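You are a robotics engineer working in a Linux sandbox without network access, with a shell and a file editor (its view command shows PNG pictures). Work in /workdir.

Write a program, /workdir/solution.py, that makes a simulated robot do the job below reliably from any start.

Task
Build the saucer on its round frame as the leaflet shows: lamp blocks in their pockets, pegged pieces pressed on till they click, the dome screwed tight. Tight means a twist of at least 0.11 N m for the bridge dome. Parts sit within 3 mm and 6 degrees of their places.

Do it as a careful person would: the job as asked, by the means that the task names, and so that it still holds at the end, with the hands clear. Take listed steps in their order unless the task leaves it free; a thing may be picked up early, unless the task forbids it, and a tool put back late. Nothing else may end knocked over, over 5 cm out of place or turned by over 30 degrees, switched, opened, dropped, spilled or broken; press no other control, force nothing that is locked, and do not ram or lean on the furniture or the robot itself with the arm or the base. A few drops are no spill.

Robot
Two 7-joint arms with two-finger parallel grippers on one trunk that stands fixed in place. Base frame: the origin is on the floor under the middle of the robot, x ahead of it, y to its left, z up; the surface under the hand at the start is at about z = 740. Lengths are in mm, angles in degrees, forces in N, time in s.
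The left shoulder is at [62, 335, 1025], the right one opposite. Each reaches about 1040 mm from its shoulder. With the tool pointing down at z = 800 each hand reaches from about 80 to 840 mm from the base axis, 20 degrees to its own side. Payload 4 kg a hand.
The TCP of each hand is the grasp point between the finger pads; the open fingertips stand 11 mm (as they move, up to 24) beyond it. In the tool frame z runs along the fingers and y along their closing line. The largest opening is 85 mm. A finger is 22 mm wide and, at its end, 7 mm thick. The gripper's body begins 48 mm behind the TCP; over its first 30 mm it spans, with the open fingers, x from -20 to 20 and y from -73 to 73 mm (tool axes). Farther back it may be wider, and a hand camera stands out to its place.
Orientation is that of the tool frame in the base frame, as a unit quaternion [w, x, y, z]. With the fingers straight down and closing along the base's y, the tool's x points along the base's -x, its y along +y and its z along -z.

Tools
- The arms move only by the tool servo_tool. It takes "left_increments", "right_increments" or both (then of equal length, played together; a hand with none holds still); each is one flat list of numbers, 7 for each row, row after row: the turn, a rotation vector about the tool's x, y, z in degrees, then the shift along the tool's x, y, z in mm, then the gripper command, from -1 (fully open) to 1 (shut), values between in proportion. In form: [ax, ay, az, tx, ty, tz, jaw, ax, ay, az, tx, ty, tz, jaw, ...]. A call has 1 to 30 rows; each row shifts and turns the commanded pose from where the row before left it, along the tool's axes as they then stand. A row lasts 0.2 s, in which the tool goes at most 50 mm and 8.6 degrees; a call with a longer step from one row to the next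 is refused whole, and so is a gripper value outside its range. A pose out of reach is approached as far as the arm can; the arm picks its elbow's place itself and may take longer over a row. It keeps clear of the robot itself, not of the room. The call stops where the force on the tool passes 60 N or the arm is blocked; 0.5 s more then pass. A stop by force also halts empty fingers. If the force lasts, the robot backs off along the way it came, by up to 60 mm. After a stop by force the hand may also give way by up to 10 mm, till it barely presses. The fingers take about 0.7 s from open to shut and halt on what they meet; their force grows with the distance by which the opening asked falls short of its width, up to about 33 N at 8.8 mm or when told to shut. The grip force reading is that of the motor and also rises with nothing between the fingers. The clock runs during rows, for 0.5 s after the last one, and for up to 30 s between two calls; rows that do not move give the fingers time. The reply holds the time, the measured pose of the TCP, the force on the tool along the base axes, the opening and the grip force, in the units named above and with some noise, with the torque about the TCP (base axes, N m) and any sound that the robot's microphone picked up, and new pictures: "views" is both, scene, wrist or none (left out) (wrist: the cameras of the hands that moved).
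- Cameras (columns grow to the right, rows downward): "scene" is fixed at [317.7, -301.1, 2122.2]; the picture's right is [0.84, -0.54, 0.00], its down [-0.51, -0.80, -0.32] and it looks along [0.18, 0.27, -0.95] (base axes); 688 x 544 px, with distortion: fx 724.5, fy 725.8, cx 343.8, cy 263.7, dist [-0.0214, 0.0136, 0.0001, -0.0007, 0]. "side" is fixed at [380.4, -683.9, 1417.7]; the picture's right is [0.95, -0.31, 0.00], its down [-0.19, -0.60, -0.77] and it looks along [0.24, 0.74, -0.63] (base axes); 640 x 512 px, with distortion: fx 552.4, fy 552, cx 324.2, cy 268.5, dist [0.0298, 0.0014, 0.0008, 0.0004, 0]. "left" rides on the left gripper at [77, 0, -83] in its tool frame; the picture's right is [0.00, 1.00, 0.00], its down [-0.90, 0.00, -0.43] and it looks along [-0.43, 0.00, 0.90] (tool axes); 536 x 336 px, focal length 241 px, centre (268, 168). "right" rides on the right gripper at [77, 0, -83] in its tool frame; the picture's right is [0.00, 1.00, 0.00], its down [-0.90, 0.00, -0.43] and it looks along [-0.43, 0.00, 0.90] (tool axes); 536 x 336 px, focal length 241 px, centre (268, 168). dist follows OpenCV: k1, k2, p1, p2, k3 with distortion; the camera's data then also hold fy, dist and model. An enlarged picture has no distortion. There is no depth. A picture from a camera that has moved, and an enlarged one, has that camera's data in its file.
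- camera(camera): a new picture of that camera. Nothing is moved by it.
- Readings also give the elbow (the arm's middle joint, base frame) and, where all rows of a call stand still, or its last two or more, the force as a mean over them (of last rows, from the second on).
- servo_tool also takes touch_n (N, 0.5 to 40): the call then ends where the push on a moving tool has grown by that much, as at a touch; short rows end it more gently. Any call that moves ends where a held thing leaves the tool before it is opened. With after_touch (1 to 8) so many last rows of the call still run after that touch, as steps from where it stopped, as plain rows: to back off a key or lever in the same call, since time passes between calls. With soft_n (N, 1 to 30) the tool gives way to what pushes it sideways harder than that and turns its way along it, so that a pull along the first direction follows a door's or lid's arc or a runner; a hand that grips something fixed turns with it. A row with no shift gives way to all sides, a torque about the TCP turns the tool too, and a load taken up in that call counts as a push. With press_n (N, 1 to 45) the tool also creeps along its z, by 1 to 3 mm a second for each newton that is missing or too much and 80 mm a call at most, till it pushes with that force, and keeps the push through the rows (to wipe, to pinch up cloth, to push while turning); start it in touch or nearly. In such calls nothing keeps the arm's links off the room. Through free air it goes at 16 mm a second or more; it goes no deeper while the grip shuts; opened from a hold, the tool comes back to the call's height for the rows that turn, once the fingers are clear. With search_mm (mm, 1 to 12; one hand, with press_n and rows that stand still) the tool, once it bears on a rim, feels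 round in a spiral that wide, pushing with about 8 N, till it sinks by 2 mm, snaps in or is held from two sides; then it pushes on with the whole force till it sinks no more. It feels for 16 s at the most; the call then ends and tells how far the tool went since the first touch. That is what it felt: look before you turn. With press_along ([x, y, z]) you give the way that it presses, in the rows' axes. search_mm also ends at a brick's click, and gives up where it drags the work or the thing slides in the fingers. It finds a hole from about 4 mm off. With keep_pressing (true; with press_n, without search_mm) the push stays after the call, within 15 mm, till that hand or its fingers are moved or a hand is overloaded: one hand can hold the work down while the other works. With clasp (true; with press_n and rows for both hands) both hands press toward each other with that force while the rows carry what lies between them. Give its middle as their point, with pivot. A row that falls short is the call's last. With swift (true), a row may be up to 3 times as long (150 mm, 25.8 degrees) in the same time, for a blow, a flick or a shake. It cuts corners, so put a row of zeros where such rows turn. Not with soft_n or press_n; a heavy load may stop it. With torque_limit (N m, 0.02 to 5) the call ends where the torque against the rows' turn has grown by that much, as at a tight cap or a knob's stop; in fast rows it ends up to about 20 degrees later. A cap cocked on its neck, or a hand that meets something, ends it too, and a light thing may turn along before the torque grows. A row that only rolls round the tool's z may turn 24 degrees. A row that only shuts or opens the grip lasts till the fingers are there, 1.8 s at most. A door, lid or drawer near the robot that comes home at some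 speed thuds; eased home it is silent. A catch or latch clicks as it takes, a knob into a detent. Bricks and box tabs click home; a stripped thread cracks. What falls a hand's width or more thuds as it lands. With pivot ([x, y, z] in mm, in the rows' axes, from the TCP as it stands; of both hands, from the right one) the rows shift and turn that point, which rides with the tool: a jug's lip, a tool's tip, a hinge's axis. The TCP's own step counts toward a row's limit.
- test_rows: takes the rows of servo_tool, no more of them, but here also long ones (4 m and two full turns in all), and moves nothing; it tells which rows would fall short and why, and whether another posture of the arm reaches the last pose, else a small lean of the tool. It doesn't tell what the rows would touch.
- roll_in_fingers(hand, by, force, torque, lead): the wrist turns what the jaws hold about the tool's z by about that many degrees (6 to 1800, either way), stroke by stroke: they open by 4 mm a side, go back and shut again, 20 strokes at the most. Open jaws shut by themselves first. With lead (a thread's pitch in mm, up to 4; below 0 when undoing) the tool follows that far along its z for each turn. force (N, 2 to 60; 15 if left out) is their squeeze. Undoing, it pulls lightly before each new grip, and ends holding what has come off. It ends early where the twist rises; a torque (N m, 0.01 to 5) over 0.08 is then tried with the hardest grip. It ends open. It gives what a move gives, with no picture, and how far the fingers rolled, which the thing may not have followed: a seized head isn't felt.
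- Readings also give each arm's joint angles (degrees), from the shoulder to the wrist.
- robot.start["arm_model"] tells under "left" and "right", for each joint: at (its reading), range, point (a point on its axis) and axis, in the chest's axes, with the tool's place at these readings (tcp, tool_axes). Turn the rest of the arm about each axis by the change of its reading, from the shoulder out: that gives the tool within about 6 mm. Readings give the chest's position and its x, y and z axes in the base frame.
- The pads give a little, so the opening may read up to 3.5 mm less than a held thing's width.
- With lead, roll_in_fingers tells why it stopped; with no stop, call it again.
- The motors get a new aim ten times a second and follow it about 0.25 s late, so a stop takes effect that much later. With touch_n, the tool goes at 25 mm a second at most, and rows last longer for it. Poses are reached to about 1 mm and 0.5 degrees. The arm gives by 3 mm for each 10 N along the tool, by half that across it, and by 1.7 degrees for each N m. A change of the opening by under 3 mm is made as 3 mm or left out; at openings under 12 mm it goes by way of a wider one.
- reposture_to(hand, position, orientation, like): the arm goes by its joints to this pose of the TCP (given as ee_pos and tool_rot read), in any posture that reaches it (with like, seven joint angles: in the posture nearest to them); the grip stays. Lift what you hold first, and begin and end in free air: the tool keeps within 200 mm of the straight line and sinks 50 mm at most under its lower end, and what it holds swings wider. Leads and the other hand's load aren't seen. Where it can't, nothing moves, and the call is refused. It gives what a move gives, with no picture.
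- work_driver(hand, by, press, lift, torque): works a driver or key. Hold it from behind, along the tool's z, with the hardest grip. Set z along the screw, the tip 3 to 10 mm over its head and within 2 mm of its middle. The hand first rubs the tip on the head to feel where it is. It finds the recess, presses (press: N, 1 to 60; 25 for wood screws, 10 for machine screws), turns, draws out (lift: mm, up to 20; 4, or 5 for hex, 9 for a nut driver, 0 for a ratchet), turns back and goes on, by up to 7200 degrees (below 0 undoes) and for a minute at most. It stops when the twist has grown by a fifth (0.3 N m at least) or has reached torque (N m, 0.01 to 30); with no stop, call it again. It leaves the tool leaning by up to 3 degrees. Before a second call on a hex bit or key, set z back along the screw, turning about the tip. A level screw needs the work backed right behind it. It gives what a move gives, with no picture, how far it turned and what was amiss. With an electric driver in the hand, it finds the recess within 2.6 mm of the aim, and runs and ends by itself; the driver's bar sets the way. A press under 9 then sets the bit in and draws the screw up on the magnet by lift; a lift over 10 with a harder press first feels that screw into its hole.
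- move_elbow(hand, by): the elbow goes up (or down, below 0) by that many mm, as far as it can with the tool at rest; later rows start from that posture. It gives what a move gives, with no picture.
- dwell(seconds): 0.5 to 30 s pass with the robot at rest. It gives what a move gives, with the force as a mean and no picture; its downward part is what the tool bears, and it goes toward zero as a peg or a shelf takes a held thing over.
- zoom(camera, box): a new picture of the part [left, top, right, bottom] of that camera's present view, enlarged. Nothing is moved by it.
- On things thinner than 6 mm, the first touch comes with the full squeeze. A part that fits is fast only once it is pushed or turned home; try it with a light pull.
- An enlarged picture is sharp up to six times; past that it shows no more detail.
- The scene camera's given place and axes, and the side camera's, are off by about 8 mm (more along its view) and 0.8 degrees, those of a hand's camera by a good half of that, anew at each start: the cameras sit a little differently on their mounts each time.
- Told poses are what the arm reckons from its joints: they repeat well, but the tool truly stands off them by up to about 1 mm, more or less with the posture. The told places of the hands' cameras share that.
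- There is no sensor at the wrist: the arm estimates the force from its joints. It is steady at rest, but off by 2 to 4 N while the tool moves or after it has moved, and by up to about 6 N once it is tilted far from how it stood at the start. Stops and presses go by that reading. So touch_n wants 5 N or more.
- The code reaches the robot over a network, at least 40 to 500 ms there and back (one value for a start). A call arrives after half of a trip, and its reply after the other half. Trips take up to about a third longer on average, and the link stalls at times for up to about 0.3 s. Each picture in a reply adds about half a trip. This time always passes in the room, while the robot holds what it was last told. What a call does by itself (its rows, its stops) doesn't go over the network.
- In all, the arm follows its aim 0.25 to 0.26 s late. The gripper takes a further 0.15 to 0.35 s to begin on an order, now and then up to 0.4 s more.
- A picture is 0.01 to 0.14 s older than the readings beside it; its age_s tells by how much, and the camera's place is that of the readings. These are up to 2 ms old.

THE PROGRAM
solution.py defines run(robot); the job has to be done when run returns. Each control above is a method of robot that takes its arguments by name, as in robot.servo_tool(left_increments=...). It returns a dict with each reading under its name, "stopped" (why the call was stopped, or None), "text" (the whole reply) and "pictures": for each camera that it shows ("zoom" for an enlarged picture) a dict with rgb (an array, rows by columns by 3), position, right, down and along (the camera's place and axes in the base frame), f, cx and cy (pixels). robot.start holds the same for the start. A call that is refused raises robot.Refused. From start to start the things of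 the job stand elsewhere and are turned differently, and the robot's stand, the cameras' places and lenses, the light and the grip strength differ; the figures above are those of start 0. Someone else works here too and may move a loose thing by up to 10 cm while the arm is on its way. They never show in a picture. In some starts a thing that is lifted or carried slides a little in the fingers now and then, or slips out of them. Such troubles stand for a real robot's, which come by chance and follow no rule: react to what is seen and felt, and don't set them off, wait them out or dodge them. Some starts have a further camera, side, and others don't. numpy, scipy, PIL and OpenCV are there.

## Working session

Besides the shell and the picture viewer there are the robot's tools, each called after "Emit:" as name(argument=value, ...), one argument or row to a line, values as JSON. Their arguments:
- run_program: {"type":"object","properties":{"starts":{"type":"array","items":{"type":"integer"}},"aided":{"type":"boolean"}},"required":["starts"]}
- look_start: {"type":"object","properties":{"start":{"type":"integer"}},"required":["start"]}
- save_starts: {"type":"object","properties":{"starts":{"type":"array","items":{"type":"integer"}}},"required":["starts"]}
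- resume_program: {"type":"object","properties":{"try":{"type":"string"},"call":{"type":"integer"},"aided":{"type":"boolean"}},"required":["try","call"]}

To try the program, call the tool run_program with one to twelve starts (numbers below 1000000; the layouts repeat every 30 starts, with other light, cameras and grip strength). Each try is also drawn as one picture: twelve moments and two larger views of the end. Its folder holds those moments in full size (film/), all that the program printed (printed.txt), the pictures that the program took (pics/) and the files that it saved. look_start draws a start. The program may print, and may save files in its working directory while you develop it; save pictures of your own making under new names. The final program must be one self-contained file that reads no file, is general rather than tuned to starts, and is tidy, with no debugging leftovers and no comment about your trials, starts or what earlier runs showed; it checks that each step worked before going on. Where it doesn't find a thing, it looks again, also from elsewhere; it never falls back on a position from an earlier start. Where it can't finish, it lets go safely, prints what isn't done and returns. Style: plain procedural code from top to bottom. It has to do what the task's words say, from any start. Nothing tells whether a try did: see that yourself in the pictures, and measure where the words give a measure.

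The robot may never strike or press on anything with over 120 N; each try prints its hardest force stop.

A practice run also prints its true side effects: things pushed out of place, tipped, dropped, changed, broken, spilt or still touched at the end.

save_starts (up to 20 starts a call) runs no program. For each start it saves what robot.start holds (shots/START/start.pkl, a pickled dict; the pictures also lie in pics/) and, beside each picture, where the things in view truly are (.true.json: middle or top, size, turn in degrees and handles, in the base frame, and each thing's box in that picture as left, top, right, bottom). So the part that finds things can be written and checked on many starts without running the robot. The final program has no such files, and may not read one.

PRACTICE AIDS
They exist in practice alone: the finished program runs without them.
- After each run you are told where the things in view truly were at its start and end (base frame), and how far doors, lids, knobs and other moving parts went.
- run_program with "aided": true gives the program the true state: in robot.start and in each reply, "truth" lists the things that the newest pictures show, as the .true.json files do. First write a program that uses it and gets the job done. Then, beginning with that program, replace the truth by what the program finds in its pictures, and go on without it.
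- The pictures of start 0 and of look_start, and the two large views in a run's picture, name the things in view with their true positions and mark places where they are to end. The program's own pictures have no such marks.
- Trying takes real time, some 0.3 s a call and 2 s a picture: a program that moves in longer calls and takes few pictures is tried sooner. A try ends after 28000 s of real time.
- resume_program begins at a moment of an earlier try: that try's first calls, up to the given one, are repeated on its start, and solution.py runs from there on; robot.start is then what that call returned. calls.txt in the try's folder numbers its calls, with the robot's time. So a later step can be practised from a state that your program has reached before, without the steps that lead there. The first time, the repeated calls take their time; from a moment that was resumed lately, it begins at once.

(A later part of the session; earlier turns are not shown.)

```bash
cd /workdir && cat src/80_handle.py src/85_build.py
```

```text
# ---------------------------------------------------------------- taking and carrying

def from_picture(view, goal):
    """The pose to aim at so that the tool gets to a goal worked out from the latest picture."""
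    return S["aim"][view["hand"]] @ inv(view["tool"]) @ goal


def squeeze(hand, opening):
    S["opening"][hand] = opening
    send(hand, still(3))


def back_off(hand, opening, far=45):
    squeeze(hand, opening)
    move(hand, [S["aim"][hand] @ shift(0, 0, -far)], step=15, rest=2)


def grasp(thing, way):
    """Closes the fingers on a thing, after a last look from just before it."""
    hand, solid = way["hand"], solid_of(thing)
    travel(hand, thing["pose"] @ way["pose"] @ shift(0, 0, -45), S["table"] + 100, rest=3, opening=way["opening"])
    view = picture_of(hand, apply(thing["pose"], solid["points"]), 10)
    aloft = thing is S["held"]
    pose, met, _ = fit(solid, thing["pose"], [view], (5, 3, 2, 1, 0.5) if aloft else (3, 2, 1, 0.5),
                       (3, 3, 3, 2, 2, 2) if aloft else (2, 2, 0.7, 0.5, 0.5, 3))
    keep("pregrasp", thing["name"], view, pose)  # dev
    note("pregrasp", hand, way["cost"], way["opening"], 180 - tilt(tool(hand)), met, apply(pose, solid["centre"]) - middle(thing))  # dev
    if met < 0.5:
        raise Failed("it is no longer where it was")
    thing["pose"] = pose
    goal = from_picture(view, pose @ way["pose"])
    move(hand, [goal @ shift(0, 0, -32)])
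    move(hand, [goal], step=10, rest=2, touch_n=7)
    note("down", S["reply"]["stopped"], tool(hand)[:3, 3] - goal[:3, 3], force(hand))  # dev
    blocked = S["reply"]["stopped"] and distance(tool(hand), goal)[0] > 2
    if not blocked:
        squeeze(hand, 0)
    note("gap", gap(hand), way["width"], force(hand))  # dev
    if blocked or abs(gap(hand) - way["width"]) > 3.5:
        back_off(hand, way["opening"])
        S["failed grips"].append(pose @ way["pose"])
        raise Failed("the fingers met something" if blocked else "the fingers missed it")
    forget(thing)
    thing.update(hand=hand, held=inv(way["pose"]), width=gap(hand))
    S["held"] = thing


def check_grip(thing):
    if gap(thing["hand"]) < thing["width"] - 4:
        S["held"] = None
        S["loose"].append(thing)
        raise Failed("it slipped out of the fingers")


def slid(name, pose, axis):
    """A pose, and others to which a thing may have slid from there: an arc along itself, the rest along an axis."""
    radius = np.hypot(*S["solids"][name]["centre"][:2])
    arc = kind(name) in ("panel", "hull")
    return [pose @ yaw(np.degrees(mm / radius)) if arc else shift(mm * axis) @ pose for mm in (0, -4, 4, -8, 8)]


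def see_held(thing, points=(), margin=8):
    """Measures how a thing sits in the fingers.  Gives the picture, which also takes in some other points."""
    hand, solid = thing["hand"], solid_of(thing)
    check_grip(thing)
    points = np.concatenate([apply(tool(hand) @ thing["held"], solid["points"]), np.reshape(points, (-1, 3))])
    view = picture_of(hand, points, margin)
    T = view["tool"]
    starts = [T @ shift(0, 0, down) @ about([0, 0, 15], [0, pitch, 0]) @ held
              for held in slid(thing["name"], thing["held"], np.eye(3)[0])
              for down, pitch in ((0, 0), (4, 0), (2, -8), (2, 8))]
    pose, met, _ = best_fit(solid, starts, [view], (2.5, 1.5, 1, 0.5), (2, 1, 2, 2, 4, 2), axes=T)
    keep("lifted", thing["name"], view, inv(T) @ pose)  # dev
    note("held", gap(hand), met, apply(inv(T) @ pose, solid["centre"]) - apply(thing["held"], solid["centre"]), rotvec(inv(T) @ pose @ inv(thing["held"])))  # dev
    if met < (0.3 if thing["name"] == "lamp" else 0.5):
        raise Failed("it can't be made out in the fingers")
    thing["held"] = inv(T) @ pose
    return view


def take(thing, way):
    thing["back"] = thing["pose"]
    use(way["hand"])
    grasp(thing, way)


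def frame_follows(thing, rise):
    """Whether the frame has come up with a thing that has been raised."""
    hand, solid = thing["hand"], S["solids"]["frame"]
    pose = tool(hand) @ thing["held"]
    view = picture_of(hand, apply(pose, solid_of(thing)["points"]), 40)
    starts = [shift(0, 0, share * rise) @ S["frame"] for share in (0, 0.4, 0.8)]
    frame = best_fit(solid, starts, [view], (4, 3, 2, 1), (3, 3, 6, 3, 3, 1), [(solid_of(thing), pose)])[0]
    note("follows", apply(frame @ inv(S["frame"]), middle(thing)) - middle(thing))  # dev
    return apply(frame @ inv(S["frame"]), middle(thing))[2] - middle(thing)[2] > 0.3 * rise


def lift(thing):
    """Raises a gripped thing, and tells whether it came.  One that is fast on the frame is taken down again."""
    hand, low = thing["hand"], S["aim"][thing["hand"]]
    if on_frame(middle(thing)):
        move(hand, [shift(0, 0, 12) @ low], step=3, rest=3)
        if frame_follows(thing, 12):
            move(hand, [low], step=3, rest=2)
            return False
    move(hand, [shift(0, 0, 30) @ low], step=15, rest=2)
    see_held(thing)
    return True


def carry(thing, goal):
    """Takes a held thing to a pose, passing over what lies between."""
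    hand, load = thing["hand"], apply(thing["held"], solid_of(thing)["points"][::3])
    T = goal @ inv(thing["held"])
    hang = max(-apply(placed(A, 0), load)[:, 2].min() for A in (S["aim"][hand], T))
    travel(hand, T, S["table"] + MAT + 30 + hang, load, step=30, rest=3)
    check_grip(thing)


def unload(hand):
    """Takes back the push that the arm has stored up."""
    for _ in range(4):
        if force(hand)[2] < 5:
            break
        send(hand, [np.r_[0, 0, 0, tool(hand)[2, :3] * max(0.15 * force(hand)[2], 0.8)]] * 2 + still(1))
    S["aim"][hand] = tool(hand)


def release(thing):
    """Opens the fingers a little and draws them back.  The thing counts as loose where it then lies."""
    hand = thing["hand"]
    thing["pose"] = tool(hand) @ thing["held"]
    S["held"] = None
    S["loose"].append(thing)
    back_off(hand, max(gap(hand), thing["width"] + 7))


def lower(thing, goal):
    """Lowers a held thing till it touches, and lets it go."""
    hand = thing["hand"]
    T = goal @ inv(thing["held"])
    T = shift(0, 0, max(1 - headroom(T, gap(hand)), -0.5)) @ T
    move(hand, [S["aim"][hand] @ inv(tool(hand)) @ T], step=3, rest=2, touch_n=6)
    note("lowered", S["reply"]["stopped"], tool(hand)[:3, 3] - T[:3, 3], force(hand), 180 - tilt(T), tilt(goal))  # dev
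    release(thing)


def pass_over(thing, give, take):
    """Holds a thing out to the other hand, which takes it."""
    carry(thing, give["goal"])
    thing["pose"] = see_held(thing)["tool"] @ thing["held"]
    S["busy"].add(take["hand"])
    travel(take["hand"], thing["pose"] @ take["pose"] @ shift(0, 0, -90), S["table"] + 200, opening=take["opening"])
    try:
        grasp(thing, take)
    except Failed:
        back_off(take["hand"], take["opening"])
        park(take["hand"])
        raise
    back_off(give["hand"], give["width"] + 12, far=80)
    park(give["hand"])
    see_held(thing)


def rearrange(thing):
    """Sets a thing down anew, so that it can be gripped for its place."""
    ways = detour(thing)
    note("detour", [(w["hand"], w["width"], round(w["cost"], 1), w["goal"][:3, 3].round().tolist(), round(tilt(w["goal"]))) for w in ways])  # dev
    take(thing, ways[0])
    if not lift(thing):
        release(thing)
        raise Failed("it is stuck")
    if len(ways) > 1:
        pass_over(thing, *ways)
    thing["back"] = ways[-1]["goal"]
    carry(thing, shift(0, 0, 15) @ thing["back"])
    see_held(thing)
    lower(thing, thing["back"])


def let_go():
    """After a trouble: what is still in the hand is put back."""
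    thing = S["held"]
    if thing:
        try:
            check_grip(thing)
            carry(thing, shift(0, 0, 15) @ thing["back"])
        except Failed as trouble:
            print(f"{thing['name']}: {trouble}")
        if S["held"]:
            lower(thing, thing["back"])


# ---------------------------------------------------------------- putting things in their places

# how high over its place a thing is lined up
RISE = {"lamp": 8, "board": 49, "panel": 10, "hull": 18, "wedge": 32, "tower": 49, "dome": 12, "beacon": 12}
PEGGED = ("board", "panel", "hull", "wedge", "beacon")
TWIST = 0.22  # N m, twice what counts as tight, since the arm only estimates it


def nearest_seat(name, seat, pose):
    """A thing's place, turned to suit its pose as far as its shape leaves that free."""
    spin = heading((inv(S["frame"] @ seat) @ pose)[:3, 0])
    return S["frame"] @ seat @ yaw(spin if name in ROUND else 180 * (abs(spin) > 90 and name == "lamp"))


def off_seat(name, seat, pose):
    """How far a thing's middle lies beside its place and above it, and by how much it is turned."""
    target, centre = nearest_seat(name, seat, pose), S["solids"][name]["centre"]
    miss = apply(pose, centre) - apply(target, centre)
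    return np.hypot(*miss[:2]), miss[2], distance(pose, target)[1]


def see_frame(view, thing, pose):
    """Brings the frame's pose up to date from a picture in which a thing hides a part of it."""
    solid, hiding = S["solids"]["frame"], [(solid_of(thing), pose)]
    frame, met, _ = fit(solid, S["frame"], [view], (3, 2, 1, 0.5), (2, 2, 0.7, 0.1, 0.1, 0.5), hiding)
    if met < 0.7:
        frame, met, _ = best_fit(solid, around(frame, 6), [view], (5, 3, 2, 1, 0.5), (5, 5, 0.7, 0.1, 0.1, 3), hiding)
    keep("align", thing["name"], view, pose, frame)  # dev
    note("frame", met, frame[:3, 3] - S["frame"][:3, 3], heading(frame[:3, 0]))  # dev
    if met < 0.6:
        S["doubt"] = True
        raise Failed("the frame is no longer where it was")
    S["frame"] = shift(frame[:3, 3]) @ yaw(heading(frame[:3, 0]))


def align(thing, seat):
    """Lines a held thing up over its place, seeing both in one picture.  Gives the pose to aim at for the place."""
    name, hand, solid = thing["name"], thing["hand"], solid_of(thing)
    rise = RISE[kind(name)]
    for _ in range(4):
        view = see_held(thing, apply(S["frame"] @ seat, solid["points"]), 35 if solid["size"] < 30 else 15)
        pose = view["tool"] @ thing["held"]
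        see_frame(view, thing, pose)
        T = nearest_seat(name, seat, pose) @ inv(thing["held"])
        if clearance(T, gap(hand), obstacles()) < 0.2 or not within_reach(hand, T):
            raise Failed("it has slid too far in the fingers")
        beside, above, turned = off_seat(name, seat, pose)
        note("align", beside, above, turned)  # dev
        goal = from_picture(view, T)
        if beside < 1 and abs(above - rise) < 2 and turned < 1.5:
            break
        move(hand, [shift(0, 0, rise) @ goal], step=8, rest=3)
    return goal


def press(hand, newtons):
    """Pushes down, feeling round for the hole."""
    send(hand, still(5), press_n=newtons, search_mm=2, press_along=(-tool(hand)[2, :3]).tolist())
    note("press", [l for l in S["reply"]["text"].splitlines() if "went" in l or "heard" in l], force(hand), gap(hand), S["reply"]["time"])  # dev
    unload(hand)


def clicked():
    return any("snap" in sound or "click" in sound for sound in S["heard"])


def roll(hand, degrees):
    """Turns the dome in the fingers until something stops it.  Tells what did."""
    for _ in range(4):
        reply = call("roll_in_fingers", hand=hand, by=degrees, force=20, torque=TWIST, lead=float(np.sign(degrees)))
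        S["aim"][hand], S["opening"][hand] = tool(hand), gap(hand)
        note("roll", [l for l in reply["text"].splitlines() if not l.startswith(("left", "right", "chest"))], tool(hand)[:3, 3], gap(hand))  # dev
        if reply["stopped"]:
            return reply["stopped"]
    return ""


def screw(thing):
    """Screws the dome down.  The fingers end open."""
    S["fast"] = "twist" in roll(thing["hand"], 1800)
    if not S["fast"]:
        release(thing)
        raise Failed("it did not get tight")


def unscrew(thing):
    roll(thing["hand"], -1800)
    squeeze(thing["hand"], 0)
    S["fast"] = False


def insert(thing, seat):
    """Lowers a held thing into its place.  A pegged one is pressed till it clicks, the dome is screwed on."""
    name, hand = thing["name"], thing["hand"]
    for _ in range(3):
        goal = align(thing, seat)
        low = shift(tool(hand)[:3, 3] - S["aim"][hand][:3, 3]) @ goal
        S["heard"].clear()
        move(hand, [shift(0, 0, -1.5) @ goal], step=2, rest=2, touch_n=6)
        note("touch", S["reply"]["stopped"] is not None, tool(hand)[:3, 3] - low[:3, 3], force(hand), S["heard"], S["reply"]["time"])  # dev
        check_grip(thing)
        above, pegged = tool(hand)[2, 3] - low[2, 3], kind(name) in PEGGED
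        if not clicked() if pegged else above > (6.5 if name == "dome" else 2.5):
            press(hand, 28 if pegged else 10)
        note("end", tool(hand)[:3, 3] - low[:3, 3])  # dev
        miss = distance(tool(hand), low)[0]
        if name == "dome" and miss < 7:
            return screw(thing)
        S["fast"] = pegged and clicked()
        if S["fast"] or not pegged and miss < 2.5:
            return
        thing["pose"] = tool(hand) @ thing["held"]
        if not lift(thing):
            return drive_home(thing)
        move(hand, [shift(0, 0, RISE[kind(name)]) @ goal], step=8, rest=3)
    raise Failed("it would not go home")


def drive_home(thing):
    """Finishes a gripped thing that already holds on the frame."""
    if thing["name"] == "dome":
        return screw(thing)
    send(thing["hand"], still(12), press_n=30, press_along=(-tool(thing["hand"])[2, :3]).tolist())
    unload(thing["hand"])
    S["fast"] = True


def sits(name, seat, pose):
    beside, above, turned = off_seat(name, seat, pose)
    note("sits", beside, above, turned)  # dev
    return beside < 2 and abs(above) < 2.2 and turned < 4


def check_seat(thing, seat):
    """Looks whether a thing that has been let go sits in its place."""
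    name, hand, solid = thing["name"], thing["hand"], solid_of(thing)
    squeeze(hand, 85)
    target = nearest_seat(name, seat, thing["pose"])
    view = picture_of(hand, apply(target, solid["points"]), 35 if solid["size"] < 30 else 20)
    starts = slid(name, target, target[:3, 0]) + [thing["pose"], shift(0, 0, 5) @ target]
    pose, met, _ = best_fit(solid, starts, [view], (3, 2, 1, 0.5), (3, 3, 3, 5, 5, 5), [(S["solids"]["frame"], S["frame"])])
    see_frame(view, thing, pose)
    note("placed", met)  # dev
    if met < 0.6 or not sits(name, seat, pose):
        raise Failed("it does not sit right")


def locate(name):
    """The loose thing of a name that is best to begin with, freshly looked at."""
    for again in range(3):
        if again or S["doubt"]:
            look_over(low=again > 1)
            S["doubt"] = False
        things = [thing for thing in S["loose"] if thing["name"] == name]
        if things:
            thing = min(things, key=lambda thing: 100 * thing["troubles"] + tilt(thing["pose"]) + 200 * ~on_frame(middle(thing)))
            if inspect(thing):
                return thing
    raise Failed("it was not found")


def advance(thing, seat):
    """Brings a thing into its place, or at least into a better lie.  Tells whether it is in place."""
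    name = thing["name"]
    if sits(name, seat, thing["pose"]) and (S["fast"] or name in ("lamp", "tower")):
        return True
    way = best_way(thing, seating_grips(name), seat_goals(name, seat), 0.7)
    if not way:
        rearrange(thing)
        return False
    take(thing, way)
    if S["fast"] and name == "dome":
        unscrew(thing)
    if lift(thing):
        S["fast"] = False
        carry(thing, shift(0, 0, RISE[kind(name)] + 12) @ way["goal"])
        insert(thing, seat)
    else:
        drive_home(thing)
    release(thing)
    check_seat(thing, seat)
    return True


def install(name, seat):
    """One step of the leaflet.  Tells whether it was done."""
    S.update({"fast": False, "failed grips": []})
    chances = 16
    while chances > 0:
        thing = None
        chances -= 1
        try:
            thing = locate(name)
            if advance(thing, seat):
                forget(thing)
                S["done"].append((name, seat))
                S["pieces"]["frame"] += moved(seat, *S["pieces"][name])
                S["solids"]["frame"] = build(S["pieces"]["frame"])
                return True
        except Failed as trouble:
            print(f"{name}: {trouble}")
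            let_go()
            if thing:
                thing["troubles"] += 1
                S["doubt"] |= thing["troubles"] % 3 == 0
            else:
                chances -= 4
    return False


def begin(robot):
    S.clear()
    S.update(robot=robot, reply=dict(robot.start), table=740.0, leaflet=np.zeros((0, 3)), loose=[], done=[], heard=[],
             held=None, doubt=False, busy=set(HANDS), opening=dict.fromkeys(HANDS, 85), mount=dict.fromkeys(HANDS, MOUNT))
    S["aim"] = {hand: tool(hand) for hand in HANDS}
    read_arms(robot.start)
    make_solids()


def run(robot):
    begin(robot)
    try:
        survey()
        for name, seat in steps():
            checkpoint(name)  # dev
            if not install(name, seat):
                break
    except Failed as trouble:
        print(trouble)
    for hand in sorted(S["busy"]):
        try:
            park(hand)
        except Failed as trouble:
            print(trouble)
    left = [name for name, _ in steps()[len(S["done"]):]]
    print("Not done: " + ", ".join(left) if left else "The saucer is built.")
```

```bash
cd /workdir && cat src/40_cam.py src/50_shapes.py src/55_gripper.py
```

```text
# ---------------------------------------------------------------- cameras

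MOUNT = shift(77, 0, -83) @ turn([0, -25.5, 0]) @ yaw(90)  # a hand camera in its tool frame
WIDTH, HEIGHT, FOCAL = 536, 336, 240.7


def camera_pose(view):
    return view["tool"] @ S["mount"][view["hand"]]


def project(view, points):
    """The pixels of points in the base frame."""
    d = apply(inv(camera_pose(view)), points)
    return view["centre"] + view["f"] * d[..., :2] / np.maximum(d[..., 2:], 1)


def picture(hand, box):
    """An enlarged picture of a part of a hand camera's view."""
    shot = S["robot"].zoom(camera=hand, box=[float(v) for v in box])["pictures"]["zoom"]
    told = shift(shot["position"])
    told[:3, :3] = Rotation.from_matrix(np.stack([shot["right"], shot["down"], shot["along"]], 1)).as_matrix()
    return {"hand": hand, "tool": told @ inv(MOUNT), "read": tool(hand), "gap": gap(hand), "rgb": shot["rgb"],
            "f": shot["f"], "centre": np.array([shot["cx"], shot["cy"]]) - 0.5}


def picture_of(hand, points, margin):
    """A picture that takes in some points and a margin around them, as far as the camera's view allows."""
    size = np.array([WIDTH, HEIGHT])
    whole = {"hand": hand, "tool": tool(hand), "f": FOCAL, "centre": size / 2}
    pixels = project(whole, points)
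    spare = margin * FOCAL / np.linalg.norm(np.mean(points, 0) - camera_pose(whole)[:3, 3])
    low, high = np.clip(pixels.min(0) - spare, 0, size), np.clip(pixels.max(0) + spare, 0, size)
    extent = size * np.clip(((high - low) / size).max(), 0.17, 1)
    corner = np.clip((low + high - extent) / 2, 0, size - extent)
    return picture(hand, np.round([*corner, *(corner + extent)]))


def looking(point, distance, facing, lean=25.5):
    """The tool pose whose camera has a point a little above the middle of its view.

    With the usual lean the camera looks straight down; facing is the tool's yaw.
    """
    T = yaw(facing) @ turn([0, lean, 0]) @ DOWN
    sight = (T @ MOUNT)[:3, :3] @ unit([0, -0.12, 1])
    return placed(T @ MOUNT, point - distance * sight) @ inv(MOUNT)


def leaned_into_reach(hand, T, point, most=45):
    """A tool pose tipped about a point towards the shoulder, or away from it, until the arm gets there."""
    axis = unit(np.cross(UP, S["arms"][hand]["shoulder"] - T[:3, 3]))
    for angle in sorted(range(-most, most + 1, 3), key=abs):
        tipped = about(point, angle * axis) @ T
        if within_reach(hand, tipped, 12):
            return tipped
    return T


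# ---------------------------------------------------------------- shapes

CELL = 0.4  # the grid of a solid's height maps


def piece(rings, colour, cut=0):
    """Outlines stacked from bottom to top.  With cut 1 it is a hollow from above, with -1 from below."""
    return {"rings": np.array(rings, float), "colour": colour, "cut": cut}


def drum(profile, colour, cut=0):
    """A round piece from a list of (radius, height)."""
    angles = np.linspace(0, 360, max(24, int(2.2 * np.max(profile, 0)[0])), endpoint=False)
    return piece([polar(r, angles, z) for r, z in profile], colour, cut)


def block(profile, colour, cut=0):
    """A square piece from a list of (half length, half width, height)."""
    along, across = (np.linspace(-1, 1, max(2, int(half)), endpoint=False) for half in profile[0][:2])
    x = np.r_[along, 1 + 0 * across, -along, -1 + 0 * across]
    y = np.r_[-1 + 0 * along, across, 1 + 0 * along, -across]
    return piece([np.c_[a * x, b * y, z + 0 * x] for a, b, z in profile], colour, cut)


def sector(inner, outer, half, low, high, colour, cut=0):
    """A piece of a ring about the saucer's axis.  Its heights are functions of the radius."""
    side = np.linspace(inner, outer, int((outer - inner) / 2.2), endpoint=False)
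    out, back = (np.linspace(-half, half, int(r * half / 65) + 2, endpoint=False) for r in (outer, inner))
    r = np.r_[side, outer + 0 * out, inner + outer - side, inner + 0 * back]
    angle = np.r_[-half + 0 * side, out, half + 0 * side, -back]
    return piece([polar(r, angle, low(r)), polar(r, angle, high(r))], colour, cut)


def moved(T, *pieces):
    return [{**p, "rings": apply(T, p["rings"])} for p in pieces]


def units(vectors):
    return vectors / np.maximum(np.linalg.norm(vectors, axis=-1, keepdims=True), 1e-9)


def mesh(p):
    """The edges of a piece as rows of (middle, stretch, normal, other normal), and its side faces."""
    rings = p["rings"] * [1, 1, -1] if p["cut"] < 0 else p["rings"]
    rings = rings[::-1] if p["cut"] < 0 else rings
    along = np.roll(rings, -1, 1) - rings
    middles = rings + along / 2
    rise = np.diff(rings, axis=0)
    sides = units(np.cross(along[1:] + along[:-1], np.diff(middles, axis=0))) * (-1 if p["cut"] else 1)
    faces = np.concatenate([0 * sides[:1] - UP, sides, 0 * sides[:1] + UP])
    edges = [np.stack([middles, along, faces[:-1], faces[1:]], -2).reshape(-1, 4, 3)]
    spots = []
    for band, normals in enumerate(sides):
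        count = int(np.abs(rise[band, :, 2]).max() / 2.5 + 0.7)
        for share in (np.arange(count) + 0.5) / max(count, 1):
            points = rings[band] + share * rise[band]
            edges.append(np.stack([points, rise[band] / count, np.roll(normals, 1, 0), normals], 1))
            spots.append(np.stack([points + along[band] / 2, normals], 1))
    edges, spots = np.concatenate(edges), np.concatenate(spots + [np.zeros((0, 2, 3))])
    flip = [1, 1, -1 if p["cut"] < 0 else 1]
    return edges * flip, spots * flip


def cells_of(solid, points):
    """Where points, in a solid's own frame, lie on its height maps."""
    cells = ((points[..., :2] - solid["low"][:2]) / CELL + 0.5).astype(int)
    cells = np.clip(cells, 0, np.array(solid["top"].shape) - 1)
    return cells[..., 0], cells[..., 1]


def contains(solid, points):
    cells = cells_of(solid, points)
    return (points[..., 2] < solid["top"][cells]) & (points[..., 2] > solid["bottom"][cells])


def build(pieces):
    """A solid: its height maps, the edges that may show, and spots of its surface with their colours."""
    corners = np.concatenate([p["rings"].reshape(-1, 3) for p in pieces])
    low, high = corners.min(0) - 1, corners.max(0) + 1
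    x, y = np.meshgrid(*(np.arange(low[i], high[i], CELL) for i in (0, 1)), indexing="ij")
    radius = np.hypot(x, y)
    top, bottom, paint = np.full(x.shape, -99.0), np.full(x.shape, 99.0), np.zeros(x.shape, np.uint8)
    for p in pieces:
        for ring in p["rings"]:
            outline = np.round((ring[:, 1::-1] - low[1::-1]) / CELL * 16).astype(np.int32)
            where = np.nonzero(cv2.fillPoly(np.zeros(x.shape, np.uint8), [outline], 1, shift=4))
            radii = np.hypot(ring[:, 0], ring[:, 1])
            z = np.interp(radius[where], np.sort(radii), ring[np.argsort(radii), 2])
            before = top[where]
            if p["cut"] >= 0:
                top[where] = np.minimum(before, z) if p["cut"] else np.maximum(before, z)
            if p["cut"] <= 0:
                bottom[where] = np.maximum(bottom[where], z) if p["cut"] else np.minimum(bottom[where], z)
            paint[where] = np.where(top[where] != before, COLOURS.index(p["colour"]), paint[where])
    solid = {"low": low, "high": high, "top": top, "bottom": bottom}

    meshes = [mesh(p) for p in pieces]
    edges = np.concatenate([m[0] for m in meshes])
    steep = np.where(np.abs(edges[:, 2:3, 2]) < np.abs(edges[:, 3:4, 2]), edges[:, 2], edges[:, 3])
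    flat = (edges[:, 2] + edges[:, 3] - steep)[:, 2:] * UP
    bent = (edges[:, 2] * edges[:, 3]).sum(1) < 0.99999
    solid["edges"] = edges[bent & ~contains(solid, edges[:, 0] + 0.7 * steep - 0.03 * flat)]

    plain = (cv2.dilate(paint, np.ones((5, 5))) == cv2.erode(paint, np.ones((5, 5)))) & (top > bottom)
    every = int(np.clip(np.sqrt(plain.sum() / 300), 3, 10))
    plain &= (np.indices(x.shape) % every == 0).all(0)
    lids = [np.stack([np.c_[x[plain], y[plain], z[plain]], np.tile(way * UP, (plain.sum(), 1))], 1)
            for z, way in ((top, 1), (bottom, -1))]
    spots = np.concatenate(lids + [m[1] for m in meshes])
    colours = np.concatenate([paint[plain], np.full(plain.sum(), COLOURS.index(pieces[0]["colour"]))]
                             + [np.full(len(m[1]), COLOURS.index(p["colour"])) for m, p in zip(meshes, pieces)])
    bare = ~contains(solid, spots[:, 0] + 0.7 * spots[:, 1])
    solid["spots"], solid["colours"] = spots[bare], colours[bare]
    solid["points"] = np.concatenate([solid["edges"][:, 0], solid["spots"][:, 0]])
    filled = top > bottom
    solid["areas"] = {COLOURS[c]: (paint[filled] == c).sum() for c in np.unique(solid["colours"])}
    solid["centre"] = np.array([x[filled].mean(), y[filled].mean(), (top + bottom)[filled].mean() / 2])
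    solid["size"] = np.linalg.norm(solid["points"] - solid["centre"], axis=1).max()
    return solid


# ---------------------------------------------------------------- the kit

# log(red / green) and log(blue / green), the spread of each, and the range of log brightness against the mat's
TINTS = {"grey": (0.02, -0.01, 0.17, 0.17, -0.1, 1.5), "black": (0.05, 0, 0.25, 0.25, -3, 0.25),
         "white": (0.02, 0, 0.15, 0.15, 0.7, 3), "cream": (0.05, -0.15, 0.15, 0.2, 0.4, 3),
         "amber": (0.2, -0.9, 0.35, 1.0, 0.2, 3), "metal": (0.1, -0.1, 0.3, 0.3, -1, 3),
         "red": (0.95, -0.1, 0.4, 0.4, -0.7, 1), "beacon": (1.15, -0.05, 0.9, 0.3, -1.5, 2),
         "orange": (0.62, -0.85, 0.33, 0.33, -0.1, 1.2), "yellow": (0.24, -1.3, 0.45, 0.45, 0, 1.2),
         "green": (-0.65, -0.56, 0.23, 0.23, -0.5, 0.7), "teal": (-0.68, 0.04, 0.23, 0.23, -0.2, 1),
         "blue": (-0.39, 0.59, 0.25, 0.25, -0.4, 0.8), "purple": (0.37, 0.56, 0.3, 0.3, -0.2, 1),
         "board": (-0.35, -0.35, 0.22, 0.22, -0.3, 0.9), "dome": (-0.45, 0.35, 0.3, 0.3, -0.8, 1.2),
         "mat": (-0.41, -0.19, 0.15, 0.15, -1.5, 0.6), "wood": (0.25, -0.32, 0.18, 0.18, -3, 3)}
COLOURS = list(TINTS)
FLOOR, DECK = 3.0, 8.0  # the frame's floor and the top of its ribs
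PANELS = {"yellow": 96, "blue": 152, "red": 40, "black": -40, "orange": -96, "green": -152}
HULLS = {"teal": -68, "white": 180, "purple": 68}
KIT = ["yellow panel", "blue panel", "red panel", "orange panel", "green panel", "teal hull", "purple hull",
       "black panel", "white hull", "tower", "board", "dome", "beacon", "wedge", "lamp"]  # the most distinct first
ROUND = ("tower", "dome", "beacon")
POCKET = 94.5  # the radius at which the lamps sit
MAT = 10.0  # the mat's thickness
WALL = 210.0  # how far the table reaches beyond the mat's left edge; there is a wall


def level(z):
    return lambda r: z + 0 * r


def vault(inner, outer, high, drop, lift=0.0):
    """The top of a deck piece, which falls away towards its rim."""
    return lambda r: high + lift - drop * np.clip((r - inner) / (outer - inner), 0, 1) ** 1.6


def frame_pieces():
    pieces = [drum([(118, 0), (118, DECK)], "grey"), drum([(111, FLOOR), (111, DECK)], "grey", 1),
              drum([(76, FLOOR), (76, DECK)], "grey"), drum([(67, FLOOR), (67, DECK)], "grey", 1),
              drum([(32, FLOOR), (32, DECK)], "grey"), drum([(2.9, DECK), (2.9, 52.2), (2.1, 53)], "metal")]
    for angle in (12, 68, 124, 180, -124, -68, -12):
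        pieces += moved(yaw(angle) @ shift(72, 0, 0), block([(42, 2.6, FLOOR), (42, 2.6, DECK)], "grey"))
    bosses = [(94, a) for a in (26, 61, 78.5, 117, 131, 173, -166, -137, -113.5, -81, -61, -25)]
    bosses += [(50, a) for a in (46, 104, 151, -144, -104, -32)] + [(52, 0), (83, 0)]
    for r, angle in bosses:
        pieces += moved(shift(polar(r, angle)), drum([(5.2, FLOOR), (5.2, DECK)], "grey"),
                        drum([(1.8, DECK), (1.8, DECK + 5), (1.2, DECK + 6)], "grey"))
    for y in (-14, 14):
        pieces += moved(shift(4.8, y, 0), drum([(1.8, DECK), (1.8, DECK + 3), (1.2, DECK + 3.5)], "grey"))
    for colour, angle in PANELS.items():
        pieces += moved(shift(polar(81.5, angle)), drum([(5.2, FLOOR), (5.2, FLOOR + 0.1)], colour))
        pieces += moved(pocket_seat(angle), block([(14.4, 6.4, 0), (14.4, 6.4, 4.6)], "grey"),
                        block([(12.5, 5.0, 0), (13.3, 5.3, 4.6)], "grey", 1))
    for colour, angle in HULLS.items():
        pieces += moved(shift(polar(50, angle + 14)), drum([(5.2, FLOOR), (5.2, FLOOR + 0.1)], colour))
    return pieces


def pocket_seat(angle):
    return yaw(angle) @ shift(POCKET, 0, FLOOR) @ yaw(90)


def lamp_pieces():
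    pieces = [block([(12, 4.5, 0), (12, 4.5, 12)], "cream")]
    for x in (-7, 0, 7):
        pieces += moved(shift(x, 0, 0), drum([(2.1, 12), (2.1, 12.6)], "amber"))
    return pieces


def panel_pieces(colour):
    top = 72, 117, 14.7, 5.6
    return [sector(72, 117, 27.5, level(0), vault(*top), "grey"),
            sector(76.5, 92.5, 11, vault(*top), vault(*top, 0.4), colour)]


def hull_pieces(colour):
    top = 28, 71, 28, 4
    return [sector(28, 71, 55.5, level(0), vault(*top), "grey"),
            sector(35.7, 47.8, 36.4, vault(*top), vault(*top, 0.4), colour)]


def wedge_pieces():
    top = 28, 117, 28, 8
    pieces = [sector(28, 117, 11.5, level(0), vault(*top), "grey")]
    pieces += moved(shift(9.5, 0, 0), sector(20.5, 105.5, 11.5, level(0), level(18), "grey", -1))
    for x in (52, 83):
        pieces += moved(shift(x, 0, 0), drum([(5, 0), (5, 18)], "grey"), drum([(2.4, 0), (2.4, 7)], "grey", -1))
    return pieces + moved(shift(92, 0, 0), block([(19.8, 12.9, 20), (19.8, 12.9, 33.5)], "grey")) + moved(
        shift(90, 0, 0), drum([(2.4, 33.5), (2.4, 41.6)], "grey"))


def board_pieces():
    pieces = [drum([(23, 8), (23, 9.6)], "board"), drum([(8, 0), (8, 19)], "black"),
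              drum([(3.45, 0), (3.45, 19)], "black", 1)]
    pieces += moved(shift(-16.5, 0, 0), block([(3.5, 7, 9.6), (3.5, 7, 14.9)], "white"))
    for angle in range(-120, 121, 40):
        pieces += moved(yaw(angle) @ shift(18, 0, 0), block([(1.5, 2, 9.6), (1.5, 2, 11)], "cream"))
    return pieces


def tower_pieces():
    return [drum([(26.5, 0), (27, 0.5), (27, 34.6), (25, 36.6)], "grey"), drum([(24.5, 0), (24.5, 22)], "grey", -1),
            drum([(3.4, 0), (3.4, 36.6)], "black", 1)]


def dome_pieces():
    cap = [(19.4 * np.sin(a), 19.4 * np.cos(a) - 2.4) for a in np.radians(np.linspace(50.2, 4, 8))]
    return [drum([(16, 0), (16, 9.3)], "metal"), drum(cap, "dome")]


def beacon_pieces():
    return [drum([(6.8, 0), (6.8, 12.2), (6, 12.5)], "beacon")]


def seat_of(name):
    """A thing's place in the frame's own axes."""
    places = {"dome": (0, 0, DECK + 36.6), "beacon": (90, 0, DECK + 33.7)}
    return yaw({**PANELS, **HULLS}.get(name.split()[0], 0)) @ shift(*places.get(name, (0, 0, DECK)))


def steps():
    """The leaflet's steps in their order: the name of each thing and its place."""
    names = ["board", *(colour + " panel" for colour in PANELS), *(colour + " hull" for colour in HULLS),
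             "wedge", "tower", "dome", "beacon"]
    return [("lamp", pocket_seat(angle)) for angle in PANELS.values()] + [(name, seat_of(name)) for name in names]


def make_solids():
    pieces = {"frame": frame_pieces(), "lamp": lamp_pieces(), "board": board_pieces(), "wedge": wedge_pieces(),
              "tower": tower_pieces(), "dome": dome_pieces(), "beacon": beacon_pieces()}
    pieces.update({colour + " panel": panel_pieces(colour) for colour in PANELS})
    pieces.update({colour + " hull": hull_pieces(colour) for colour in HULLS})
    S["pieces"] = pieces
    S["solids"] = {name: build(pieces[name]) for name in pieces}


# ---------------------------------------------------------------- the gripper's shape

def fingertip(opening):
    """How far the fingertips stand beyond the TCP."""
    return np.sqrt(57.5 ** 2 - (opening / 2 - 5.7) ** 2) - 33


def gripper_boxes(opening):
    """The hand as boxes (lowest corner, highest corner) in the tool frame, from the fingertips upwards."""
    tip, pad = fingertip(opening), opening / 2
    finger = [[[-11, pad, tip - 20], [11, pad + 7.5, tip]],
              [[-13.5, pad, tip - 40], [13.5, pad + 15, tip - 20]],
              [[-19, pad, -78], [19, pad + 33, tip - 40]]]
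    boxes = [[[a[0], min(s * a[1], s * b[1]), a[2]], [b[0], max(s * a[1], s * b[1]), b[2]]]
             for a, b in finger for s in (1, -1)]
    body = [[[-20, -pad - 1, -78], [20, pad + 1, -48]], [[-20, -68, -105], [20, 68, -60]],
            [[-58, -42, -125], [42, 42, -72]], [[-46, -46, -330], [46, 46, -125]]]
    cameras = [[[35, -16, -125], [104, 16, -74]], [[30, -48, -190], [82, 48, -125]]]
    return np.array(boxes + body + cameras, float)


def hand_points(opening):
    """Points all over the hand, in the tool frame."""
    points = []
    for low, high in gripper_boxes(opening):
        counts = np.ceil((high - low) / 10).astype(int)
        shares = np.argwhere(np.ones(counts + 1)) / counts
        points.append(low + (high - low) * shares[((shares == 0) | (shares == 1)).any(1)])
    return np.concatenate(points)
```

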